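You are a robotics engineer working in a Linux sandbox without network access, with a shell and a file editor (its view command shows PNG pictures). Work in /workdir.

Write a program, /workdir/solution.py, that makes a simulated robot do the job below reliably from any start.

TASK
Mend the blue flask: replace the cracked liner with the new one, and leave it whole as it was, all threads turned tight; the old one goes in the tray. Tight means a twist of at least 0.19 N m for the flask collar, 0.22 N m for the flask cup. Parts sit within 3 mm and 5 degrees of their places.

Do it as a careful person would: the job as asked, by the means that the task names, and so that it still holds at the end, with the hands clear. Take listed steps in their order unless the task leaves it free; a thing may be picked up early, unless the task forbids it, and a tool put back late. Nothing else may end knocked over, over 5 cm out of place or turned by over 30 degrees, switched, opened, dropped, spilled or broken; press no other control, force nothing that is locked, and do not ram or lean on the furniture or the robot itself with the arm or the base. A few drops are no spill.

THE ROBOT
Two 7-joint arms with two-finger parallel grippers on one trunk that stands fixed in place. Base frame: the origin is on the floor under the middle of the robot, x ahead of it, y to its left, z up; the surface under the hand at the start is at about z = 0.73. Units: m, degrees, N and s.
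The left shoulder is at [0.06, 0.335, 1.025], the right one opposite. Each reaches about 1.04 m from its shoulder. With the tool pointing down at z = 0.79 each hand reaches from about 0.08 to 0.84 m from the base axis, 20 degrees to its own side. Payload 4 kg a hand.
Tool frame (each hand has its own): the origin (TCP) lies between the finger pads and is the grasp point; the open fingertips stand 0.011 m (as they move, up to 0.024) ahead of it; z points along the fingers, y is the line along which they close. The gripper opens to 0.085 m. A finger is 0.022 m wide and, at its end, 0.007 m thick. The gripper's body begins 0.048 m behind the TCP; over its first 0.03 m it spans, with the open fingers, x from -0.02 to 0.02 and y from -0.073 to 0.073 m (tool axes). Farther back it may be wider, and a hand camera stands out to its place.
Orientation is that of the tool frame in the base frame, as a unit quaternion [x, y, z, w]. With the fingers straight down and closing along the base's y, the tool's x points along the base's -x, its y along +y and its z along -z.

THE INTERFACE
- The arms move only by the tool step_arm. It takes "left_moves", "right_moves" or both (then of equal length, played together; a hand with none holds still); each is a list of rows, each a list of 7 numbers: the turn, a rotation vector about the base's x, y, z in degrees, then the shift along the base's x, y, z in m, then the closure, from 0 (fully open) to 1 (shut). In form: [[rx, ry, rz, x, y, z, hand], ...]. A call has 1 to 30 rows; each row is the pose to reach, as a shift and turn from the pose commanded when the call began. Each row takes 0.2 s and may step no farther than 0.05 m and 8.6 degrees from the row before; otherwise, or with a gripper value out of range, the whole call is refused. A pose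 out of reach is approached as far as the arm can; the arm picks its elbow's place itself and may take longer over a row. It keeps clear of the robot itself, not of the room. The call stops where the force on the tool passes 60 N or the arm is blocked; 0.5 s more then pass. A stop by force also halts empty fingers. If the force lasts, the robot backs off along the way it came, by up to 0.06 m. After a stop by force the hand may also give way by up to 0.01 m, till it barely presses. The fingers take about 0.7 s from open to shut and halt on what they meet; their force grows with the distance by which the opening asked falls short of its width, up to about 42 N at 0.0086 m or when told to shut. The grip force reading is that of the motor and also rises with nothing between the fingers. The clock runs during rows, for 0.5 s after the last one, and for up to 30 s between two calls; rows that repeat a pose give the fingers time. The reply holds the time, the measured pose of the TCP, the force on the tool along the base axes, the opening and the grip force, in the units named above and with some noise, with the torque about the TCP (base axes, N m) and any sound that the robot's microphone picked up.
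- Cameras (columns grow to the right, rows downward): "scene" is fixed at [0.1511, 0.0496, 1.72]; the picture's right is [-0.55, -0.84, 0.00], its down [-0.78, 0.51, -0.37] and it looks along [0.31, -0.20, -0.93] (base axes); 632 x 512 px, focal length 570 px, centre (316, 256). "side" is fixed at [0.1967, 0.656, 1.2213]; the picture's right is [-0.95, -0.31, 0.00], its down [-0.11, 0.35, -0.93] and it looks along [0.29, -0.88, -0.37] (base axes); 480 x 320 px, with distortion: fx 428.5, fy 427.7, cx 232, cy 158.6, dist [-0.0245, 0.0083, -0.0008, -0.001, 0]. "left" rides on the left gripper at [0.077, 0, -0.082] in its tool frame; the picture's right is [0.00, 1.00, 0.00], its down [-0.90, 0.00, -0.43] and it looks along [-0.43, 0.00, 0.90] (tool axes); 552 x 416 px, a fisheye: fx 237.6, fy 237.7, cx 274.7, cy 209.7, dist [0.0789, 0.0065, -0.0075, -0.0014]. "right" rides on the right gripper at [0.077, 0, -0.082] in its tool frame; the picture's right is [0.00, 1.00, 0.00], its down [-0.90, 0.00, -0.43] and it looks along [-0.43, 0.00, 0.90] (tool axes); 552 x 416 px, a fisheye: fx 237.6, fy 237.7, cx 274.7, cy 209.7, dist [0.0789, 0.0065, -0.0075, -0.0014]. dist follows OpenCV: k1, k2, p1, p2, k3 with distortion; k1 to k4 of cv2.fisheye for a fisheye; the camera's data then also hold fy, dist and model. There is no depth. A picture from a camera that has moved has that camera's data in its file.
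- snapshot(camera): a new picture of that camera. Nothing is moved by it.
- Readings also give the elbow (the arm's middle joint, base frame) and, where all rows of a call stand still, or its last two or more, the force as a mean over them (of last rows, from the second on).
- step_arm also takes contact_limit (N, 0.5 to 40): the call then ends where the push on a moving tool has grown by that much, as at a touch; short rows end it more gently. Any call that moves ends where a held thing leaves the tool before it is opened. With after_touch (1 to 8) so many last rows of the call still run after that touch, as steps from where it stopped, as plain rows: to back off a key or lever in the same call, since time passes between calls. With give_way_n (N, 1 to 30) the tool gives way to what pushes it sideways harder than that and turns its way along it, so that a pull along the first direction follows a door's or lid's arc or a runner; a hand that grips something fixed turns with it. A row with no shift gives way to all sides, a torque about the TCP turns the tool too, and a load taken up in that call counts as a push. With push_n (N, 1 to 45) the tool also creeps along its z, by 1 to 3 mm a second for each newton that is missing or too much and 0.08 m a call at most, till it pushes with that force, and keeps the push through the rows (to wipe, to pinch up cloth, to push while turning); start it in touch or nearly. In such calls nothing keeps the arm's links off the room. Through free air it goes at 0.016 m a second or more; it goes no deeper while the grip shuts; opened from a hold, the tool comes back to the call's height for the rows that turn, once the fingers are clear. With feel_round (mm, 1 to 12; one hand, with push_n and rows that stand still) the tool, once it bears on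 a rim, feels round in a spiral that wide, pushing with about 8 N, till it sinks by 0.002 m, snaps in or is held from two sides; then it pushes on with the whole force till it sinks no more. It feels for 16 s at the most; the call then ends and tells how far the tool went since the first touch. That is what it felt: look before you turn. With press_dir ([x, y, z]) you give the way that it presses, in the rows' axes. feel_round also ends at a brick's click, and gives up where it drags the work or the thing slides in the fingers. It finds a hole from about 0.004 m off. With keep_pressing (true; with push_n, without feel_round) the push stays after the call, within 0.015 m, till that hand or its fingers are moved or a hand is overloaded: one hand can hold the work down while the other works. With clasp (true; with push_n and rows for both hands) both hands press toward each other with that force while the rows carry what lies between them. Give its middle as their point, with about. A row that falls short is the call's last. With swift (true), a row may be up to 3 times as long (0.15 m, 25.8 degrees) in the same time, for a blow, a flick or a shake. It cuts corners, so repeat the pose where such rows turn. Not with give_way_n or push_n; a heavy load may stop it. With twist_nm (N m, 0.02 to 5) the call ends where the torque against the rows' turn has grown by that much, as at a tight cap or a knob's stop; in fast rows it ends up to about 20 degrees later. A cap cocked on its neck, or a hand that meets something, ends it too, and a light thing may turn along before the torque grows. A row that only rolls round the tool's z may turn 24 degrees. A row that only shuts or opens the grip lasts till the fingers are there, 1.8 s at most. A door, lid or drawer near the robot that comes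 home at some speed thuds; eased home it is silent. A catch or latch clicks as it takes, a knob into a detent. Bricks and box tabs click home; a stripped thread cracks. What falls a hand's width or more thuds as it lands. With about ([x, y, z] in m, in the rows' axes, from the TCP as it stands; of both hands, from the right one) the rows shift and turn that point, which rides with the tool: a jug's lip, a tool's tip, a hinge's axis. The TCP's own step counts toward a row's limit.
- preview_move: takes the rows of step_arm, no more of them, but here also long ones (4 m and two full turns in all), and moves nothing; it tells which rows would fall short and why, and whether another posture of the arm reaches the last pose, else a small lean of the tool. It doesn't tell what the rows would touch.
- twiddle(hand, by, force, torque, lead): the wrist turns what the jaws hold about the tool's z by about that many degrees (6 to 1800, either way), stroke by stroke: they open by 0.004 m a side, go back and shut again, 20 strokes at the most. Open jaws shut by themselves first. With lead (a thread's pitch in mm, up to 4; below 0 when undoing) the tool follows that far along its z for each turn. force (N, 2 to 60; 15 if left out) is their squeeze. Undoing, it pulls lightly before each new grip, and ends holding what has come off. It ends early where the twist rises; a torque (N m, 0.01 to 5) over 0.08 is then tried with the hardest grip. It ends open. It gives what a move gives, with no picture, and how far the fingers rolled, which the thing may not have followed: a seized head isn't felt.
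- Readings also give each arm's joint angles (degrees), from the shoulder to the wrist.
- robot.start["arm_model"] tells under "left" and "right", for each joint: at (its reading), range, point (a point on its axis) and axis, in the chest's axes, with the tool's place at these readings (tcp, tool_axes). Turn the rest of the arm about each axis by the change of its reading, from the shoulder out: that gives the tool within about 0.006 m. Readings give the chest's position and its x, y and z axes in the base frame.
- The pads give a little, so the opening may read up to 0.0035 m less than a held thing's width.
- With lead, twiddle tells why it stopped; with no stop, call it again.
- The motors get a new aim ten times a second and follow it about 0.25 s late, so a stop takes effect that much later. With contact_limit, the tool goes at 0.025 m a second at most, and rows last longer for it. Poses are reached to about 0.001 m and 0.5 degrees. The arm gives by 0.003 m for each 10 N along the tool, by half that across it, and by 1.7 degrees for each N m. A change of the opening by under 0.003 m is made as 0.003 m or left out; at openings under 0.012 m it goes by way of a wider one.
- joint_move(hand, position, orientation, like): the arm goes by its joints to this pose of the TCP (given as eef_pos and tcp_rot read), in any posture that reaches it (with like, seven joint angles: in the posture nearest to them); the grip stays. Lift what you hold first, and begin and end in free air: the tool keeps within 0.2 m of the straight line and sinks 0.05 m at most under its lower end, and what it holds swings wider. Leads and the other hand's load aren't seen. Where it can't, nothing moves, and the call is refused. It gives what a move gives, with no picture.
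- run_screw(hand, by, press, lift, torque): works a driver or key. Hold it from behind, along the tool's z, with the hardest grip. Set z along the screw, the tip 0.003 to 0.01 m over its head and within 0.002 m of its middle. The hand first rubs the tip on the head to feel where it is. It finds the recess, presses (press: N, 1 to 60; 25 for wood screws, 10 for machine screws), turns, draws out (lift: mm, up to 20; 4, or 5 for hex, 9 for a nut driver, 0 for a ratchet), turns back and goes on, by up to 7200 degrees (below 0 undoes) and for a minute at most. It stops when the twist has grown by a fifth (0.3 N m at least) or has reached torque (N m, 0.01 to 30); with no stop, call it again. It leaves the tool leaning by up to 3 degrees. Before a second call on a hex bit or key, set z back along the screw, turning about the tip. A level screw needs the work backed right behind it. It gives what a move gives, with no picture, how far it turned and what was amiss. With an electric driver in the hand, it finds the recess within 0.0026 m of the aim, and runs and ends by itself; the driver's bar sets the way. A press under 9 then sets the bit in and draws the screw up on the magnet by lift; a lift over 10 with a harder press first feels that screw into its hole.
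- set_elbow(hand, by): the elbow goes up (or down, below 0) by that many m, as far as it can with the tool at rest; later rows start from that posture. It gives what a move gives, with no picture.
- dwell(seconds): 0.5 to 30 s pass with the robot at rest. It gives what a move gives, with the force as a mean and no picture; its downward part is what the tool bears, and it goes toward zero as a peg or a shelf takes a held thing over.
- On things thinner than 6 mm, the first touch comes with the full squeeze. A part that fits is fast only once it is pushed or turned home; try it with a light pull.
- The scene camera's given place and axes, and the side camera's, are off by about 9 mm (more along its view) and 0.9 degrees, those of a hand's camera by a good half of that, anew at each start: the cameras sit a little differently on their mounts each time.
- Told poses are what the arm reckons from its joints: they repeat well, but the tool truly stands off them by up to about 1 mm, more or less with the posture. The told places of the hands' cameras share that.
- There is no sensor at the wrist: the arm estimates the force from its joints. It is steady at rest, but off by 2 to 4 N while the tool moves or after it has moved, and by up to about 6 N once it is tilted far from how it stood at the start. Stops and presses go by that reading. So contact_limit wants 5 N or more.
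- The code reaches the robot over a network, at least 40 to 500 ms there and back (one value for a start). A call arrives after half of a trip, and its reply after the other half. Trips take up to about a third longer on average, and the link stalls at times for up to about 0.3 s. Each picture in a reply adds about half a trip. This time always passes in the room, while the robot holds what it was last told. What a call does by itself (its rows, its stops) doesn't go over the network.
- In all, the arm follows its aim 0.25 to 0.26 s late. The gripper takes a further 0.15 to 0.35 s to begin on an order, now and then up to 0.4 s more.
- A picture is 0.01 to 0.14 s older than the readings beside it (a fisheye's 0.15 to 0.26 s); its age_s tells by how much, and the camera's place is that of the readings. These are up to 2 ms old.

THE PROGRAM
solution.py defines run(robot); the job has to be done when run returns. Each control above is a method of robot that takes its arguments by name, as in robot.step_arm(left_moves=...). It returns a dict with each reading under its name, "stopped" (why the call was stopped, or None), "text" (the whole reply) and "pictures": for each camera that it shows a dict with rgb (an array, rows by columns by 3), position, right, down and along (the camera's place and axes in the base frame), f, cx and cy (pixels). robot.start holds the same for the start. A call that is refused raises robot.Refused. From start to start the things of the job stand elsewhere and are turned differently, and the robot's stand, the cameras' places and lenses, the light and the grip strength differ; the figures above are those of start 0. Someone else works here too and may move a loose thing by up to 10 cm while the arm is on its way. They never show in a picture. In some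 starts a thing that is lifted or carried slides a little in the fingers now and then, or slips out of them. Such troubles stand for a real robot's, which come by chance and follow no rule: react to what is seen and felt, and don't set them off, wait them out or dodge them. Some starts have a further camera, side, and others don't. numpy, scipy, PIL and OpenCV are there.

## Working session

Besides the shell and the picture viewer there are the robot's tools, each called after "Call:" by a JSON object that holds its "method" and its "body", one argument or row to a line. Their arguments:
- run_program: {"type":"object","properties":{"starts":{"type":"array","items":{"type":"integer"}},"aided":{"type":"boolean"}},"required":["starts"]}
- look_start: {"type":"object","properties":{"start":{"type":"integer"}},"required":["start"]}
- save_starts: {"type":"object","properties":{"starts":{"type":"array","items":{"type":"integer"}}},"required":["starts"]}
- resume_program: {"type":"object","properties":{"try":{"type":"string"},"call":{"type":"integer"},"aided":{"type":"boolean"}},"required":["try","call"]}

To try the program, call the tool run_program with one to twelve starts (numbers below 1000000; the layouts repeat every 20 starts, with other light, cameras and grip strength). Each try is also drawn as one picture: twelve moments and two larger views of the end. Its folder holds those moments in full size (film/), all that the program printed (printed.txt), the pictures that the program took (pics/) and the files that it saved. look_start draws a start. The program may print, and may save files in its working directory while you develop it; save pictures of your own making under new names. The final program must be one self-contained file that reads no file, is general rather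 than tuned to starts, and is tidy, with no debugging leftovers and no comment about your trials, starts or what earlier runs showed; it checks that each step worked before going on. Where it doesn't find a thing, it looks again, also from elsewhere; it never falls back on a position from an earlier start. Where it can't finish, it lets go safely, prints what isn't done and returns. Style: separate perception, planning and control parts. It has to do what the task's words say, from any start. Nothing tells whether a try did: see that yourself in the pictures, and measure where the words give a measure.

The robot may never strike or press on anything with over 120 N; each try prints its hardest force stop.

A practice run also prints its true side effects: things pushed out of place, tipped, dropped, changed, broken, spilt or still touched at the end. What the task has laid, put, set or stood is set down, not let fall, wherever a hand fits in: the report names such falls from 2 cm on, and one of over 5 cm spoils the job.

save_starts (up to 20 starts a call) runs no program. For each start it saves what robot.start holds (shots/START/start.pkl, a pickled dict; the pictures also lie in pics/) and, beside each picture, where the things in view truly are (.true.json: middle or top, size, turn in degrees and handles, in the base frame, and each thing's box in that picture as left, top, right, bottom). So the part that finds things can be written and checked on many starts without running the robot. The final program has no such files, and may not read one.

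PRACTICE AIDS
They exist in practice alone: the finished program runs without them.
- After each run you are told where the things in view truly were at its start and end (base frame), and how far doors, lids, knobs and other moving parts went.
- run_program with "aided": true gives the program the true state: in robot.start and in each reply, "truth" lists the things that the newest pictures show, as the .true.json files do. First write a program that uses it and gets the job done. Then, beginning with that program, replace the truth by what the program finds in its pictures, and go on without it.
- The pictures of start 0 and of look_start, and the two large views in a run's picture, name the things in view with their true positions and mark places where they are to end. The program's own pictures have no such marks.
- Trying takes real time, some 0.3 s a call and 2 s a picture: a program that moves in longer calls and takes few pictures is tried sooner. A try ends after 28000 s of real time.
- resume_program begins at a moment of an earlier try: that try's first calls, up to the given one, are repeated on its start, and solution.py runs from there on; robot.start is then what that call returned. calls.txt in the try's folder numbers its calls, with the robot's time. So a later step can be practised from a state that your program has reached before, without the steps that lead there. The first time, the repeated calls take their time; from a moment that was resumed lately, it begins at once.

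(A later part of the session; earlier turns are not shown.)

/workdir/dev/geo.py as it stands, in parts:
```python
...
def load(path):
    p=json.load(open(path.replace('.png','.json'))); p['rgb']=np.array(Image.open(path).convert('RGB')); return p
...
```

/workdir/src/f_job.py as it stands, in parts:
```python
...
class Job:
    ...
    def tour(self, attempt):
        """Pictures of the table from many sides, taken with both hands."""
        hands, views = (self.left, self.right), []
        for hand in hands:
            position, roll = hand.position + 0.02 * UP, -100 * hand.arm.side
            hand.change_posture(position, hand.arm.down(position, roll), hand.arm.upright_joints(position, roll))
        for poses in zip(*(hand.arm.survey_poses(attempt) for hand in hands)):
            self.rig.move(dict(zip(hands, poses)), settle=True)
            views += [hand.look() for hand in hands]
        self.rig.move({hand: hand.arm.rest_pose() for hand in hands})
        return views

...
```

View /workdir/tmp/v.png

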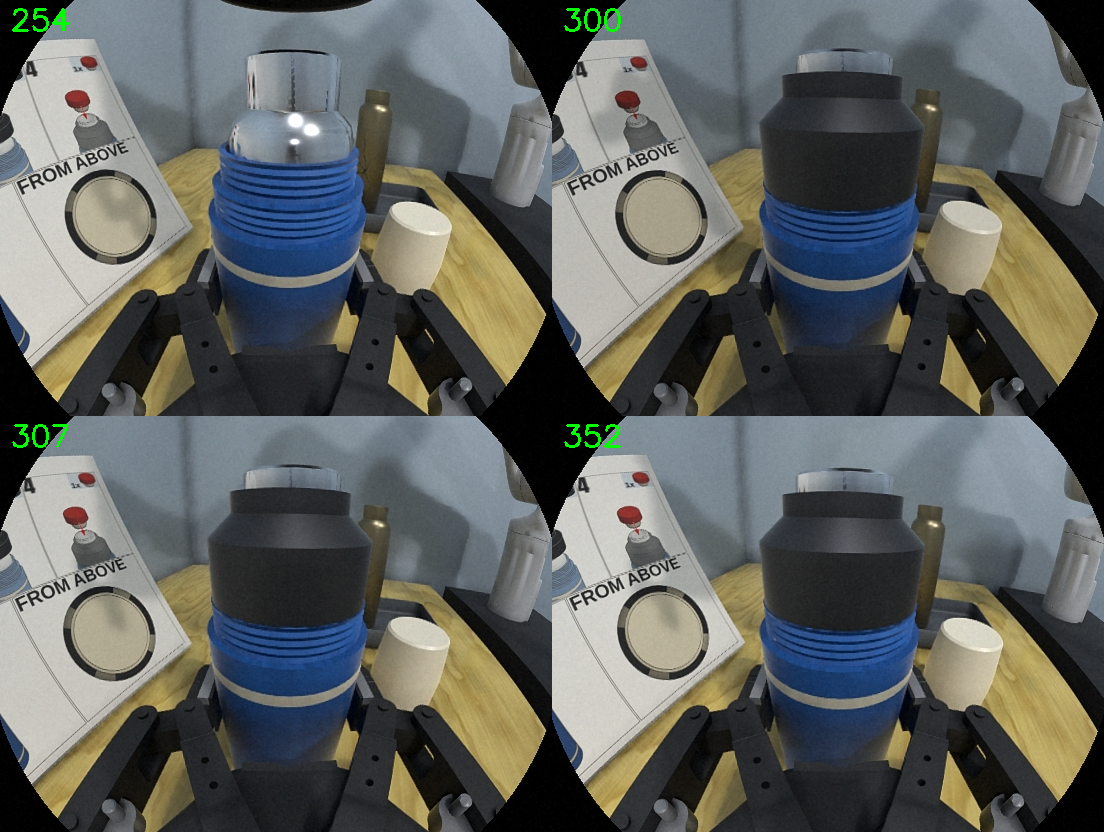

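```bash
cd /workdir; cat > dev/mont.py <<'EOF'
# mont.py PREFIX: the left camera just before the cup goes on, and after it is tight
import sys,cv2,glob,numpy as np,json
tiles=[]
for d in sorted(glob.glob('runs/'+sys.argv[1]+'*')):
    f=sorted(glob.glob(d+'/pics/*left.png'),key=lambda x:int(x.split('/')[-1].split('_')[0]))
    def red(x):
        im=cv2.imread(x).astype(int)[0:90,230:320]; return ((im[...,2]>1.7*im[...,1])&(im[...,2]>60)).mean()
    k=max(i for i,x in enumerate(f) if i>len(f)-12 and red(x)>0.15)
    t=np.hstack([cv2.imread(x)[0:330,175:375] for x in (f[k],f[k+1])])
    tiles.append(cv2.putText(cv2.resize(t,None,fx=.8,fy=.8,interpolation=cv2.INTER_AREA),d.split('start')[-1],(4,20),0,.7,(0,255,0),2))
tiles+= [0*tiles[0]]*(-len(tiles)%4)
cv2.imwrite('tmp/v.png',np.vstack([np.hstack(tiles[i:i+4]) for i in range(0,len(tiles),4)]))
EOF
python dev/mont.py 034
```

```text
Traceback (most recent call last):
  File "/workdir/dev/mont.py", line 8, in <module>
    k=max(i for i,x in enumerate(f) if i>len(f)-12 and red(x)>0.15)
ValueError: max() iterable argument is empty
```

View /workdir/tmp/v.png

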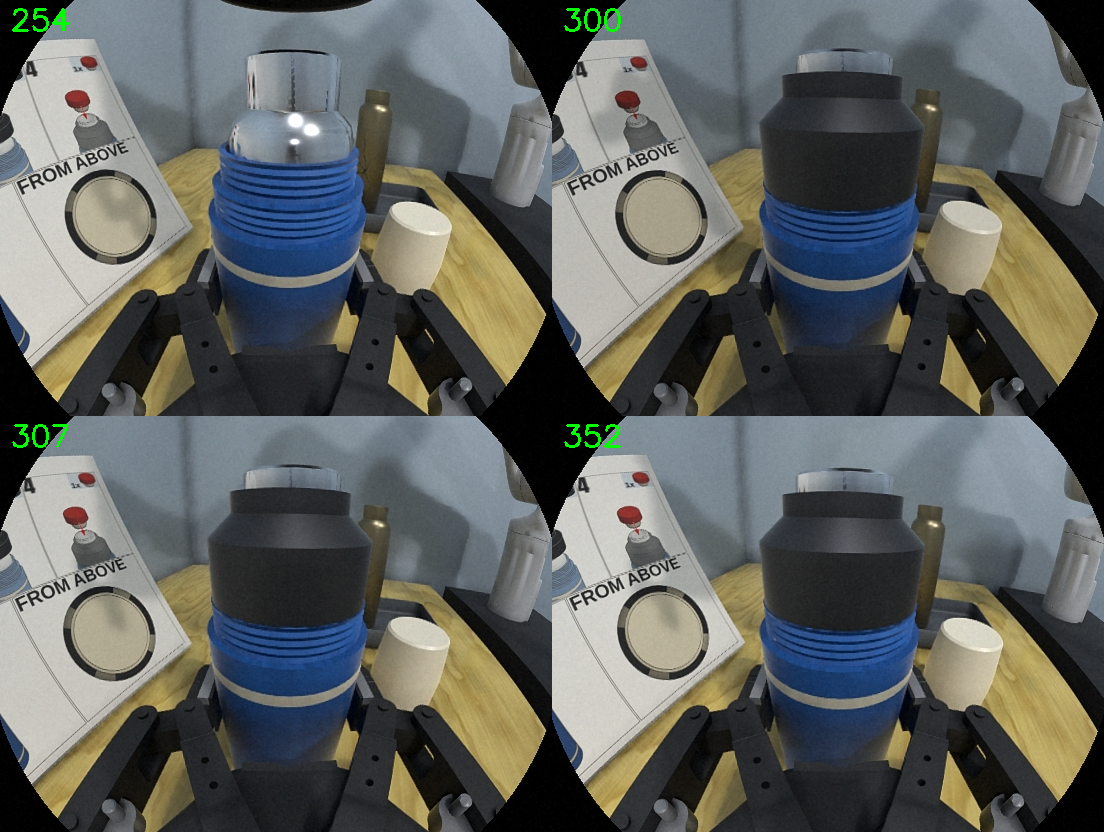

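```bash
cd /workdir; cat > dev/mont.py <<'EOF'
# mont.py PREFIX: the left camera just before the cup goes on, and after it is tight
import sys,cv2,glob,numpy as np,json
tiles=[]
for d in sorted(glob.glob('runs/'+sys.argv[1]+'*')):
    f=sorted(glob.glob(d+'/pics/*left.png'),key=lambda x:int(x.split('/')[-1].split('_')[0]))
    def dark(x):
        im=cv2.imread(x).astype(float).mean(2); return im[135:190,250:300].mean()/np.percentile(im[:300,120:430],90)
    k=max(i for i,x in enumerate(f) if dark(x)<0.45 and json.load(open(x[:-3]+'json'))['position'][2]<0.92)
    t=np.hstack([cv2.imread(x)[0:330,175:375] for x in (f[k],f[k+1])])
    tiles.append(cv2.putText(cv2.resize(t,None,fx=.8,fy=.8,interpolation=cv2.INTER_AREA),d.split('start')[-1],(4,20),0,.7,(0,255,0),2))
tiles+= [0*tiles[0]]*(-len(tiles)%4)
cv2.imwrite('tmp/m.png',np.vstack([np.hstack(tiles[i:i+4]) for i in range(0,len(tiles),4)]))
EOF
python dev/mont.py 034 && echo ok
```

```text
ok
```

View /workdir/tmp/m.png

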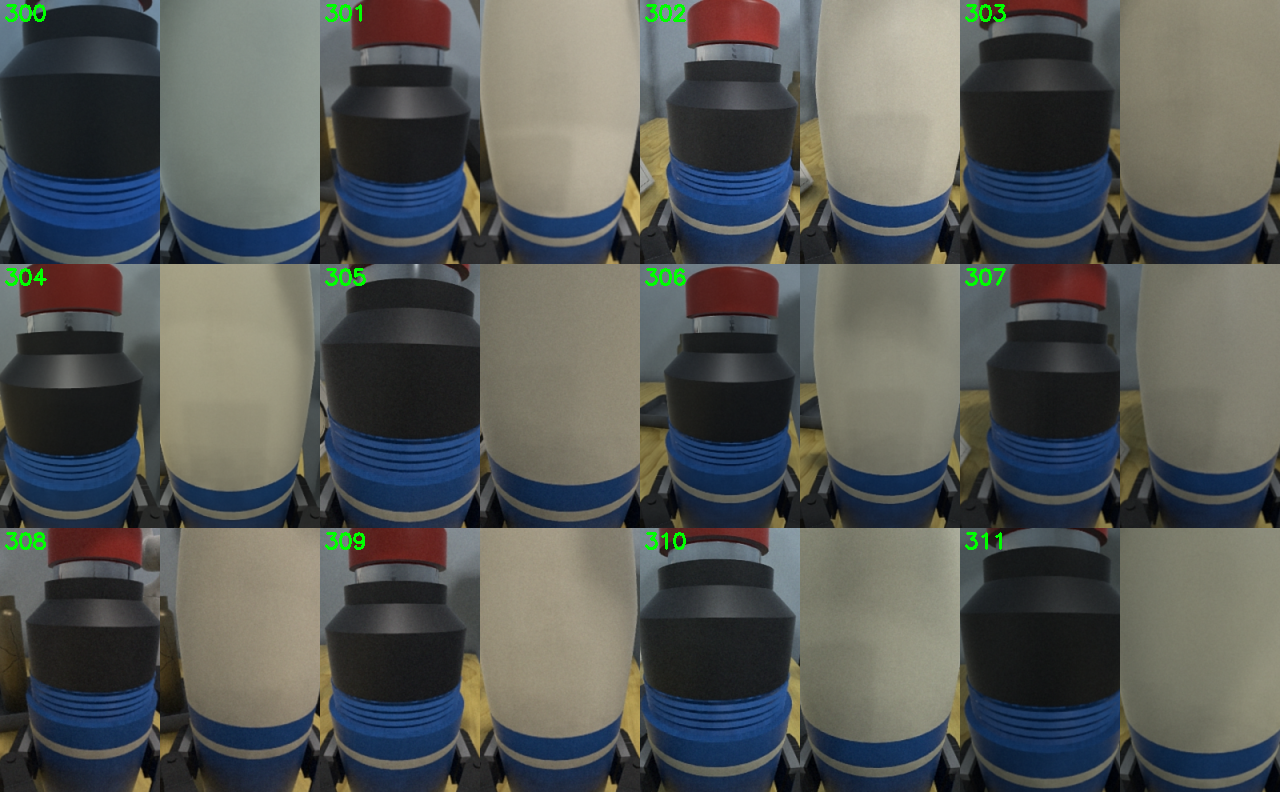

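Call:
{"method": "run_program", "body": {
  "starts": [312,313,314,315,316,317,318,319,4021,51704,77712,903417],
  "aided": false
}}

```text
start 312: the program ran to its end; ended at 679 s after 333 calls; force stops 0; side effects: none; picture: runs/035_start312/film.png
truly, at the start (base frame, m): flask casing middle [0.381, 0.167, 0.805], turned -21.0 degrees; new liner middle [0.357, -0.024, 0.817], turned -121.0 degrees; flask cup middle [0.381, 0.166, 0.896], turned -21.0 degrees; tray top [0.415, -0.19, 0.734], turned -90.0 degrees; lemon box middle [0.465, 0.405, 0.739], turned -4.0 degrees; lime box middle [0.485, 0.485, 0.739], turned 3.0 degrees; tray middle [0.415, -0.19, 0.745], turned -90.0 degrees; teal mailer right inner wall middle [0.345, 0.508, 0.731], turned to -0.0 degrees (shut 90.0, open 0.0); teal mailer right wall top middle [0.345, 0.535, 0.731], turned to -0.0 degrees (shut 90.0, open 0.0)
truly, at the end (base frame, m): flask casing middle [0.38, 0.166, 0.805], turned -23.0 degrees; new liner middle [0.38, 0.165, 0.825], turned 155.0 degrees; flask cup middle [0.38, 0.166, 0.896], turned 66.0 degrees; cracked liner middle [0.415, -0.19, 0.821], turned 37.0 degrees; lemon box middle [0.465, 0.405, 0.739], turned -4.0 degrees; teal mailer right inner wall middle [0.345, 0.508, 0.731], turned to -0.0 degrees (shut 90.0, open 0.0); lime box middle [0.485, 0.485, 0.739], turned 3.0 degrees; teal mailer right wall top middle [0.345, 0.535, 0.731], turned to -0.0 degrees (shut 90.0, open 0.0); tray middle [0.415, -0.19, 0.745], turned -90.0 degrees; teal mailer right outer wall middle [0.345, 0.562, 0.731], turned to -0.0 degrees (shut 90.0, open 0.0); teal mailer right front ear middle [0.273, 0.569, 0.731], turned to -0.0 degrees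 (shut 90.0, open 0.0)
truly, parts that move: teal mailer right inner wall turns from 90 (shut) to 0 (open) degrees: -0 at the start, -0 to -0 on the way, -0 at the end; teal mailer right wall top turns from 90 (shut) to 0 (open) degrees: -0 at the start, -0 to -0 on the way, -0 at the end; teal mailer right outer wall turns from 90 (shut) to 0 (open) degrees: -0 at the start, -0 to -0 on the way, -0 at the end; teal mailer right back ear turns from 90 (shut) to 0 (open) degrees: 0 at the start, 0 to 0 on the way, 0 at the end; teal mailer right front ear turns from 90 (shut) to 0 (open) degrees: -0 at the start, -0 to -0 on the way, -0 at the end; teal mailer right lid wing turns from 90 (shut) to 0 (open) degrees: 0 at the start, 0 to 0 on the way, 0 at the end; teal mailer front wall turns from 90 (shut) to 0 (open) degrees: 0 at the start, 0 to 0 on the way, 0 at the end
Done: the flask is mended and the cracked liner is in the tray.

start 313: the program ran to its end; ended at 678 s after 361 calls; force stops 0; side effects: none; picture: runs/035_start313/film.png
truly, at the start (base frame, m): flask casing middle [0.536, 0.073, 0.805], turned -88.0 degrees; new liner middle [0.437, 0.057, 0.817], turned 158.0 degrees; flask cup middle [0.536, 0.073, 0.896], turned -88.0 degrees; tray top [0.477, -0.08, 0.734], turned 92.0 degrees; tray middle [0.477, -0.08, 0.745], turned 92.0 degrees; lemon box middle [0.515, 0.255, 0.739], turned -4.0 degrees
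truly, at the end (base frame, m): flask casing middle [0.534, 0.072, 0.805], turned -90.0 degrees; new liner middle [0.534, 0.072, 0.825], turned 18.0 degrees; flask cup middle [0.534, 0.072, 0.896], turned -2.0 degrees; cracked liner middle [0.478, -0.082, 0.821], turned -1.0 degrees; tray top [0.477, -0.08, 0.734], turned 92.0 degrees; lemon box middle [0.515, 0.255, 0.739], turned -4.0 degrees; lime box middle [0.535, 0.335, 0.739], turned 3.0 degrees; teal mailer right inner wall middle [0.395, 0.358, 0.731], turned to -0.0 degrees (shut 90.0, open 0.0); teal mailer right wall top middle [0.395, 0.385, 0.731], turned to -0.0 degrees (shut 90.0, open 0.0); teal mailer right back ear middle [0.467, 0.419, 0.731], turned to 0.0 degrees (shut 90.0, open 0.0); teal mailer right lid wing middle [0.543, 0.427, 0.731], turned to 0.0 degrees (shut 90.0, open 0.0); teal mailer right outer wall middle [0.395, 0.412, 0.731], turned to -0.0 degrees (shut 90.0, open 0.0); tray middle [0.477, -0.08, 0.745], turned 92.0 degrees; teal mailer right front ear middle [0.323, 0.419, 0.731], turned to -0.0 degrees (shut 90.0, open 0.0); teal mailer back wall middle [0.469, 0.52, 0.731], turned to -0.0 degrees (shut 90.0, open 0.0); teal mailer lid middle [0.542, 0.52, 0.731], turned to -0.0 degrees (shut 90.0, open 0.0)
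truly, parts that move: teal mailer right inner wall turns from 90 (shut) to 0 (open) degrees: -0 at the start, -0 to -0 on the way, -0 at the end; teal mailer right wall top turns from 90 (shut) to 0 (open) degrees: -0 at the start, -0 to -0 on the way, -0 at the end; teal mailer right outer wall turns from 90 (shut) to 0 (open) degrees: -0 at the start, -0 to -0 on the way, -0 at the end; teal mailer right back ear turns from 90 (shut) to 0 (open) degrees: 0 at the start, 0 to 0 on the way, 0 at the end; teal mailer right front ear turns from 90 (shut) to 0 (open) degrees: -0 at the start, -0 to -0 on the way, -0 at the end; teal mailer right lid wing turns from 90 (shut) to 0 (open) degrees: 0 at the start, 0 to 0 on the way, 0 at the end; teal mailer lid turns from 90 (shut) to 0 (open) degrees: -0 at the start, -0 to -0 on the way, -0 at the end; teal mailer back wall turns from 90 (shut) to 0 (open) degrees: -0 at the start, -0 to -0 on the way, -0 at the end
Done: the flask is mended and the cracked liner is in the tray.

start 314: the program ran to its end; ended at 770 s after 425 calls; force stops 0; side effects: none; picture: runs/035_start314/film.png
truly, at the start (base frame, m): flask casing middle [0.51, 0.164, 0.805], turned -94.0 degrees; new liner middle [0.527, 0.247, 0.817], turned 124.0 degrees; flask cup middle [0.51, 0.164, 0.896], turned -94.0 degrees; tray top [0.328, 0.045, 0.734], turned 18.0 degrees; tray middle [0.328, 0.045, 0.745], turned 18.0 degrees; leaflet middle [0.722, -0.097, 0.863], turned -91.0 degrees
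truly, at the end (base frame, m): flask casing middle [0.51, 0.164, 0.805], turned -98.0 degrees; new liner middle [0.51, 0.163, 0.825], turned -59.0 degrees; flask cup middle [0.51, 0.164, 0.896], turned 9.0 degrees; cracked liner middle [0.339, 0.059, 0.821], turned 1.0 degrees; tray top [0.328, 0.045, 0.734], turned 18.0 degrees; lemon box middle [0.465, 0.405, 0.739], turned -4.0 degrees; lime box middle [0.485, 0.485, 0.739], turned 3.0 degrees; teal mailer right inner wall middle [0.345, 0.508, 0.731], turned to -0.0 degrees (shut 90.0, open 0.0); teal mailer right lid wing middle [0.493, 0.577, 0.731], turned to 0.0 degrees (shut 90.0, open 0.0); teal mailer right wall top middle [0.345, 0.535, 0.731], turned to -0.0 degrees (shut 90.0, open 0.0); teal mailer right back ear middle [0.417, 0.569, 0.731], turned to 0.0 degrees (shut 90.0, open 0.0); tray middle [0.328, 0.045, 0.745], turned 18.0 degrees; teal mailer right outer wall middle [0.345, 0.562, 0.731], turned to -0.0 degrees (shut 90.0, open 0.0)
truly, parts that move: teal mailer right inner wall turns from 90 (shut) to 0 (open) degrees: -0 at the start, -0 to -0 on the way, -0 at the end; teal mailer right wall top turns from 90 (shut) to 0 (open) degrees: -0 at the start, -0 to -0 on the way, -0 at the end; teal mailer right lid wing turns from 90 (shut) to 0 (open) degrees: 0 at the start, 0 to 0 on the way, 0 at the end; teal mailer right back ear turns from 90 (shut) to 0 (open) degrees: 0 at the start, 0 to 0 on the way, 0 at the end; teal mailer right outer wall turns from 90 (shut) to 0 (open) degrees: -0 at the start, -0 to -0 on the way, -0 at the end; teal mailer right front ear turns from 90 (shut) to 0 (open) degrees: -0 at the start, -0 to -0 on the way, -0 at the end; teal mailer lid turns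 from 90 (shut) to 0 (open) degrees: -0 at the start, -0 to -0 on the way, -0 at the end; teal mailer tuck flap turns from 90 (shut) to 0 (open) degrees: -0 at the start, -0 to -0 on the way, -0 at the end
Trouble: the new liner has slipped out of the left hand.
Trouble: the new liner has slipped out of the left hand.
Trouble: the right hand was stopped: stopped in row 1 (left hand): the held thing left the tool; the commanded pose is now the measured one.
Done: the flask is mended and the cracked liner is in the tray.

start 315: the program ran to its end; ended at 756 s after 369 calls; force stops 0; side effects: none; picture: runs/035_start315/film.png
truly, at the start (base frame, m): flask casing middle [0.373, -0.029, 0.805], turned -73.0 degrees; new liner middle [0.544, 0.205, 0.817], turned -100.0 degrees; flask cup middle [0.373, -0.029, 0.896], turned -73.0 degrees; tray top [0.415, -0.19, 0.734], turned -90.0 degrees; tray middle [0.415, -0.19, 0.745], turned -90.0 degrees; leaflet middle [0.705, -0.101, 0.863], turned -92.0 degrees
truly, at the end (base frame, m): flask casing middle [0.372, -0.028, 0.805], turned -76.0 degrees; new liner middle [0.372, -0.028, 0.825], turned 156.0 degrees; flask cup middle [0.372, -0.028, 0.896], turned 13.0 degrees; cracked liner middle [0.419, -0.191, 0.821], turned -6.0 degrees; tray middle [0.415, -0.19, 0.745], turned -90.0 degrees; lemon box middle [0.465, 0.405, 0.739], turned -4.0 degrees; leaflet middle [0.705, -0.101, 0.863], turned -92.0 degrees
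truly, parts that move: teal mailer right inner wall turns from 90 (shut) to 0 (open) degrees: -0 at the start, -0 to -0 on the way, -0 at the end; teal mailer right wall top turns from 90 (shut) to 0 (open) degrees: -0 at the start, -0 to -0 on the way, -0 at the end; teal mailer right lid wing turns from 90 (shut) to 0 (open) degrees: 0 at the start, 0 to 0 on the way, 0 at the end; teal mailer right back ear turns from 90 (shut) to 0 (open) degrees: 0 at the start, 0 to 0 on the way, 0 at the end; teal mailer right outer wall turns from 90 (shut) to 0 (open) degrees: -0 at the start, -0 to -0 on the way, -0 at the end
Done: the flask is mended and the cracked liner is in the tray.

start 316: the program ran to its end; ended at 648 s after 344 calls; force stops 0; side effects: none; picture: runs/035_start316/film.png
truly, at the start (base frame, m): flask casing middle [0.351, -0.032, 0.805], turned -20.0 degrees; new liner middle [0.466, 0.006, 0.817], turned -112.0 degrees; flask cup middle [0.351, -0.032, 0.896], turned -20.0 degrees; tray top [0.415, -0.24, 0.734], turned -90.0 degrees; tray middle [0.415, -0.24, 0.745], turned -90.0 degrees
truly, at the end (base frame, m): flask casing middle [0.351, -0.032, 0.805], turned -20.0 degrees; new liner middle [0.351, -0.032, 0.825], turned 147.0 degrees; flask cup middle [0.351, -0.032, 0.896], turned 99.0 degrees; cracked liner middle [0.417, -0.241, 0.821], turned 33.0 degrees; tray top [0.415, -0.24, 0.734], turned -90.0 degrees; tray middle [0.415, -0.24, 0.745], turned -90.0 degrees; lemon box middle [0.465, 0.355, 0.739], turned -4.0 degrees; leaflet middle [0.711, 0.015, 0.863], turned -107.0 degrees
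truly, parts that move: teal mailer right inner wall turns from 90 (shut) to 0 (open) degrees: -0 at the start, -0 to -0 on the way, -0 at the end; teal mailer right lid wing turns from 90 (shut) to 0 (open) degrees: 0 at the start, 0 to 0 on the way, 0 at the end; teal mailer right back ear turns from 90 (shut) to 0 (open) degrees: 0 at the start, 0 to 0 on the way, 0 at the end; teal mailer right wall top turns from 90 (shut) to 0 (open) degrees: -0 at the start, -0 to -0 on the way, -0 at the end; teal mailer right outer wall turns from 90 (shut) to 0 (open) degrees: -0 at the start, -0 to -0 on the way, -0 at the end; teal mailer right front ear turns from 90 (shut) to 0 (open) degrees: -0 at the start, -0 to -0 on the way, -0 at the end
Done: the flask is mended and the cracked liner is in the tray.

start 317: the program ran to its end; ended at 642 s after 357 calls; force stops 0; side effects: none; picture: runs/035_start317/film.png
truly, at the start (base frame, m): flask casing middle [0.594, 0.086, 0.805], turned -73.0 degrees; new liner middle [0.478, 0.119, 0.817], turned 102.0 degrees; flask cup middle [0.594, 0.086, 0.896], turned -73.0 degrees; tray top [0.515, -0.19, 0.734], turned -90.0 degrees
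truly, at the end (base frame, m): flask casing middle [0.592, 0.084, 0.805], turned -78.0 degrees; new liner middle [0.592, 0.083, 0.825], turned -49.0 degrees; flask cup middle [0.592, 0.084, 0.896], turned 37.0 degrees; cracked liner middle [0.515, -0.19, 0.821], turned -3.0 degrees; tray top [0.515, -0.19, 0.734], turned -90.0 degrees; lemon box middle [0.565, 0.405, 0.739], turned -4.0 degrees; leaflet middle [0.844, -0.02, 0.863], turned -82.0 degrees; lime box middle [0.585, 0.485, 0.739], turned 3.0 degrees; tray middle [0.515, -0.19, 0.745], turned -90.0 degrees; teal mailer right inner wall middle [0.445, 0.508, 0.731], turned to -0.0 degrees (shut 90.0, open 0.0)
truly, parts that move: teal mailer right inner wall turns from 90 (shut) to 0 (open) degrees: -0 at the start, -0 to -0 on the way, -0 at the end; teal mailer right wall top turns from 90 (shut) to 0 (open) degrees: -0 at the start, -0 to -0 on the way, -0 at the end; teal mailer right front ear turns from 90 (shut) to 0 (open) degrees: -0 at the start, -0 to -0 on the way, -0 at the end
Done: the flask is mended and the cracked liner is in the tray.

start 318: the program ran to its end; ended at 706 s after 381 calls; force stops 0; side effects: none; picture: runs/035_start318/film.png
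truly, at the start (base frame, m): flask casing middle [0.593, 0.078, 0.805], turned -109.0 degrees; new liner middle [0.436, 0.014, 0.817], turned 150.0 degrees; flask cup middle [0.593, 0.078, 0.896], turned -109.0 degrees; tray top [0.515, -0.19, 0.734], turned -90.0 degrees; tray middle [0.515, -0.19, 0.745], turned -90.0 degrees
truly, at the end (base frame, m): flask casing middle [0.557, -0.04, 0.805], turned -118.0 degrees; new liner middle [0.557, -0.039, 0.825], turned 31.0 degrees; flask cup middle [0.557, -0.04, 0.896], turned -24.0 degrees; cracked liner middle [0.517, -0.192, 0.821], turned -30.0 degrees; leaflet middle [0.843, -0.025, 0.863], turned -100.0 degrees; tray middle [0.515, -0.19, 0.745], turned -90.0 degrees; lemon box middle [0.565, 0.405, 0.739], turned -4.0 degrees
truly, parts that move: teal mailer right inner wall turns from 90 (shut) to 0 (open) degrees: -0 at the start, -0 to -0 on the way, -0 at the end; teal mailer right wall top turns from 90 (shut) to 0 (open) degrees: -0 at the start, -0 to -0 on the way, -0 at the end; teal mailer right back ear turns from 90 (shut) to 0 (open) degrees: 0 at the start, 0 to 0 on the way, 0 at the end; teal mailer right outer wall turns from 90 (shut) to 0 (open) degrees: -0 at the start, -0 to -0 on the way, -0 at the end; teal mailer right front ear turns from 90 (shut) to 0 (open) degrees: -0 at the start, -0 to -0 on the way, -0 at the end
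Trouble: the new liner has slipped out of the right hand.
Done: the flask is mended and the cracked liner is in the tray.

start 319: the program ran to its end; ended at 697 s after 373 calls; force stops 0; side effects: none; picture: runs/035_start319/film.png
truly, at the start (base frame, m): flask casing middle [0.485, -0.035, 0.805], turned -116.0 degrees; new liner middle [0.466, 0.122, 0.817], turned 170.0 degrees; flask cup middle [0.485, -0.035, 0.896], turned -116.0 degrees; tray top [0.415, -0.19, 0.734], turned -90.0 degrees; leaflet middle [0.673, -0.087, 0.863], turned -92.0 degrees; tray middle [0.415, -0.19, 0.745], turned -90.0 degrees; lemon box middle [0.465, 0.405, 0.739], turned -4.0 degrees
truly, at the end (base frame, m): flask casing middle [0.484, -0.035, 0.805], turned -132.0 degrees; new liner middle [0.484, -0.035, 0.825], turned 33.0 degrees; flask cup middle [0.484, -0.035, 0.896], turned -41.0 degrees; cracked liner middle [0.416, -0.192, 0.821], turned -40.0 degrees; tray top [0.415, -0.19, 0.734], turned -90.0 degrees; leaflet middle [0.673, -0.087, 0.863], turned -92.0 degrees; tray middle [0.415, -0.19, 0.745], turned -90.0 degrees; lemon box middle [0.465, 0.405, 0.739], turned -4.0 degrees
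truly, parts that move: teal mailer right inner wall turns from 90 (shut) to 0 (open) degrees: -0 at the start, -0 to -0 on the way, -0 at the end; teal mailer right wall top turns from 90 (shut) to 0 (open) degrees: -0 at the start, -0 to -0 on the way, -0 at the end; teal mailer right front ear turns from 90 (shut) to 0 (open) degrees: -0 at the start, -0 to -0 on the way, -0 at the end; teal mailer right outer wall turns from 90 (shut) to 0 (open) degrees: -0 at the start, -0 to -0 on the way, -0 at the end
Done: the flask is mended and the cracked liner is in the tray.

start 4021: the program ran to its end; ended at 714 s after 371 calls; force stops 0; side effects: none; picture: runs/035_start4021/film.png
truly, at the start (base frame, m): flask casing middle [0.311, 0.143, 0.805], turned -142.0 degrees; new liner middle [0.428, 0.115, 0.817], turned -56.0 degrees; flask cup middle [0.311, 0.143, 0.896], turned -142.0 degrees; tray top [0.464, -0.04, 0.734], turned 83.0 degrees; tray middle [0.464, -0.04, 0.745], turned 83.0 degrees; lemon box middle [0.465, 0.405, 0.739], turned -4.0 degrees; lime box middle [0.485, 0.485, 0.739], turned 3.0 degrees
truly, at the end (base frame, m): flask casing middle [0.311, 0.144, 0.805], turned -143.0 degrees; new liner middle [0.311, 0.144, 0.825], turned -147.0 degrees; flask cup middle [0.311, 0.144, 0.896], turned -54.0 degrees; cracked liner middle [0.463, -0.04, 0.821], turned -78.0 degrees; tray top [0.464, -0.04, 0.734], turned 83.0 degrees; lemon box middle [0.465, 0.405, 0.739], turned -4.0 degrees; teal mailer right inner wall middle [0.345, 0.508, 0.731], turned to -0.0 degrees (shut 90.0, open 0.0); teal mailer right wall top middle [0.345, 0.535, 0.731], turned to -0.0 degrees (shut 90.0, open 0.0); lime box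 middle [0.485, 0.485, 0.739], turned 3.0 degrees; teal mailer right outer wall middle [0.345, 0.562, 0.731], turned to -0.0 degrees (shut 90.0, open 0.0); teal mailer right front ear middle [0.273, 0.569, 0.731], turned to -0.0 degrees (shut 90.0, open 0.0); teal mailer right back ear middle [0.417, 0.569, 0.731], turned to 0.0 degrees (shut 90.0, open 0.0); tray middle [0.464, -0.04, 0.745], turned 83.0 degrees
truly, parts that move: teal mailer right inner wall turns from 90 (shut) to 0 (open) degrees: -0 at the start, -0 to -0 on the way, -0 at the end; teal mailer right wall top turns from 90 (shut) to 0 (open) degrees: -0 at the start, -0 to -0 on the way, -0 at the end; teal mailer right outer wall turns from 90 (shut) to 0 (open) degrees: -0 at the start, -0 to -0 on the way, -0 at the end; teal mailer right front ear turns from 90 (shut) to 0 (open) degrees: -0 at the start, -0 to -0 on the way, -0 at the end; teal mailer right back ear turns from 90 (shut) to 0 (open) degrees: 0 at the start, 0 to 0 on the way, 0 at the end; teal mailer right lid wing turns from 90 (shut) to 0 (open) degrees: 0 at the start, 0 to 0 on the way, 0 at the end; teal mailer front wall turns from 90 (shut) to 0 (open) degrees: 0 at the start, 0 to 0 on the way, 0 at the end; teal mailer back wall turns from 90 (shut) to 0 (open) degrees: -0 at the start, -0 to -0 on the way, -0 at the end
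Done: the flask is mended and the cracked liner is in the tray.

start 51704: the program ran to its end; ended at 709 s after 365 calls; force stops 0; side effects: none; picture: runs/035_start51704/film.png
truly, at the start (base frame, m): flask casing middle [0.604, 0.167, 0.805], turned -80.0 degrees; new liner middle [0.696, 0.273, 0.817], turned -92.0 degrees; flask cup middle [0.604, 0.167, 0.896], turned -80.0 degrees; tray top [0.477, -0.038, 0.734], turned -168.0 degrees; tray middle [0.477, -0.038, 0.745], turned -168.0 degrees
truly, at the end (base frame, m): flask casing middle [0.605, 0.168, 0.805], turned -88.0 degrees; new liner middle [0.605, 0.168, 0.825], turned -132.0 degrees; flask cup middle [0.605, 0.168, 0.896], turned 7.0 degrees; cracked liner middle [0.476, -0.043, 0.821], turned -9.0 degrees; tray top [0.477, -0.038, 0.734], turned -168.0 degrees; lemon box middle [0.565, 0.405, 0.739], turned -4.0 degrees; lime box middle [0.585, 0.485, 0.739], turned 3.0 degrees; teal mailer right inner wall middle [0.445, 0.508, 0.731], turned to -0.0 degrees (shut 90.0, open 0.0); teal mailer right wall top middle [0.445, 0.535, 0.731], turned to -0.0 degrees (shut 90.0, open 0.0); teal mailer right back ear middle [0.517, 0.569, 0.731], turned to 0.0 degrees (shut 90.0, open 0.0); teal mailer right lid wing middle [0.593, 0.577, 0.731], turned to 0.0 degrees (shut 90.0, open 0.0); teal mailer right outer wall middle [0.445, 0.562, 0.731], turned to -0.0 degrees (shut 90.0, open 0.0); tray middle [0.477, -0.038, 0.745], turned -168.0 degrees; teal mailer right front ear middle [0.373, 0.569, 0.731], turned to -0.0 degrees (shut 90.0, open 0.0)
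truly, parts that move: teal mailer right inner wall turns from 90 (shut) to 0 (open) degrees: -0 at the start, -0 to -0 on the way, -0 at the end; teal mailer right wall top turns from 90 (shut) to 0 (open) degrees: -0 at the start, -0 to -0 on the way, -0 at the end; teal mailer right lid wing turns from 90 (shut) to 0 (open) degrees: 0 at the start, 0 to 0 on the way, 0 at the end; teal mailer right back ear turns from 90 (shut) to 0 (open) degrees: 0 at the start, 0 to 0 on the way, 0 at the end; teal mailer right outer wall turns from 90 (shut) to 0 (open) degrees: -0 at the start, -0 to -0 on the way, -0 at the end; teal mailer tuck flap turns from 90 (shut) to 0 (open) degrees: -0 at the start, -0 to -0 on the way, -0 at the end; teal mailer lid turns from 90 (shut) to 0 (open) degrees: -0 at the start, -0 to -0 on the way, -0 at the end; teal mailer right front ear turns from 90 (shut) to 0 (open) degrees: -0 at the start, -0 to -0 on the way, -0 at the end
Done: the flask is mended and the cracked liner is in the tray.

start 77712: the program ran to its end; ended at 603 s after 340 calls; force stops 0; side effects: none; picture: runs/035_start77712/film.png
truly, at the start (base frame, m): flask casing middle [0.381, 0.167, 0.805], turned -21.0 degrees; new liner middle [0.357, -0.024, 0.817], turned -121.0 degrees; flask cup middle [0.381, 0.167, 0.896], turned -21.0 degrees; tray top [0.415, -0.19, 0.734], turned -90.0 degrees; tray middle [0.415, -0.19, 0.745], turned -90.0 degrees; lemon box middle [0.465, 0.405, 0.739], turned -4.0 degrees; leaflet middle [0.698, -0.044, 0.863], turned -93.0 degrees; lime box middle [0.485, 0.485, 0.739], turned 3.0 degrees; teal mailer right inner wall middle [0.345, 0.508, 0.731], turned to -0.0 degrees (shut 90.0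, open 0.0)
truly, at the end (base frame, m): flask casing middle [0.38, 0.166, 0.805], turned -20.0 degrees; new liner middle [0.38, 0.166, 0.825], turned 168.0 degrees; flask cup middle [0.38, 0.166, 0.896], turned 67.0 degrees; cracked liner middle [0.416, -0.191, 0.821], turned 38.0 degrees; tray top [0.415, -0.19, 0.734], turned -90.0 degrees; lemon box middle [0.465, 0.405, 0.739], turned -4.0 degrees; teal mailer right inner wall middle [0.345, 0.508, 0.731], turned to -0.0 degrees (shut 90.0, open 0.0); lime box middle [0.485, 0.485, 0.739], turned 3.0 degrees; teal mailer right wall top middle [0.345, 0.535, 0.731], turned to -0.0 degrees (shut 90.0, open 0.0); tray middle [0.415, -0.19, 0.745], turned -90.0 degrees; teal mailer right outer wall middle [0.345, 0.562, 0.731], turned to -0.0 degrees (shut 90.0, open 0.0); teal mailer right front ear middle [0.272, 0.569, 0.731], turned to -0.0 degrees (shut 90.0, open 0.0)
truly, parts that move: teal mailer right inner wall turns from 90 (shut) to 0 (open) degrees: -0 at the start, -0 to -0 on the way, -0 at the end; teal mailer right wall top turns from 90 (shut) to 0 (open) degrees: -0 at the start, -0 to -0 on the way, -0 at the end; teal mailer right outer wall turns from 90 (shut) to 0 (open) degrees: -0 at the start, -0 to -0 on the way, -0 at the end; teal mailer right back ear turns from 90 (shut) to 0 (open) degrees: 0 at the start, 0 to 0 on the way, 0 at the end; teal mailer right front ear turns from 90 (shut) to 0 (open) degrees: -0 at the start, -0 to -0 on the way, -0 at the end; teal mailer right lid wing turns from 90 (shut) to 0 (open) degrees: 0 at the start, 0 to 0 on the way, 0 at the end; teal mailer front wall turns from 90 (shut) to 0 (open) degrees: 0 at the start, 0 to 0 on the way, 0 at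 the end
Done: the flask is mended and the cracked liner is in the tray.

start 903417: the program ran to its end; ended at 798 s after 362 calls; force stops 0; side effects: none; picture: runs/035_start903417/film.png
truly, at the start (base frame, m): flask casing middle [0.594, 0.086, 0.805], turned -73.0 degrees; new liner middle [0.478, 0.119, 0.817], turned 102.0 degrees; flask cup middle [0.594, 0.086, 0.896], turned -73.0 degrees; tray top [0.515, -0.19, 0.734], turned -90.0 degrees
truly, at the end (base frame, m): flask casing middle [0.591, 0.085, 0.805], turned -84.0 degrees; new liner middle [0.591, 0.086, 0.825], turned -26.0 degrees; flask cup middle [0.591, 0.085, 0.896], turned 9.0 degrees; cracked liner middle [0.518, -0.191, 0.821], turned 113.0 degrees; tray top [0.515, -0.19, 0.734], turned -90.0 degrees; lemon box middle [0.565, 0.405, 0.739], turned -4.0 degrees; lime box middle [0.585, 0.485, 0.739], turned 3.0 degrees; leaflet middle [0.844, -0.02, 0.863], turned -82.0 degrees; tray middle [0.515, -0.19, 0.745], turned -90.0 degrees; teal mailer right inner wall middle [0.445, 0.508, 0.731], turned to -0.0 degrees (shut 90.0, open 0.0); teal mailer right wall top middle [0.445, 0.535, 0.731], turned to -0.0 degrees (shut 90.0, open 0.0)
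truly, parts that move: teal mailer right inner wall turns from 90 (shut) to 0 (open) degrees: -0 at the start, -0 to -0 on the way, -0 at the end; teal mailer right wall top turns from 90 (shut) to 0 (open) degrees: -0 at the start, -0 to -0 on the way, -0 at the end; teal mailer right outer wall turns from 90 (shut) to 0 (open) degrees: -0 at the start, -0 to -0 on the way, -0 at the end; teal mailer right front ear turns from 90 (shut) to 0 (open) degrees: -0 at the start, -0 to -0 on the way, -0 at the end
Done: the flask is mended and the cracked liner is in the tray.
```

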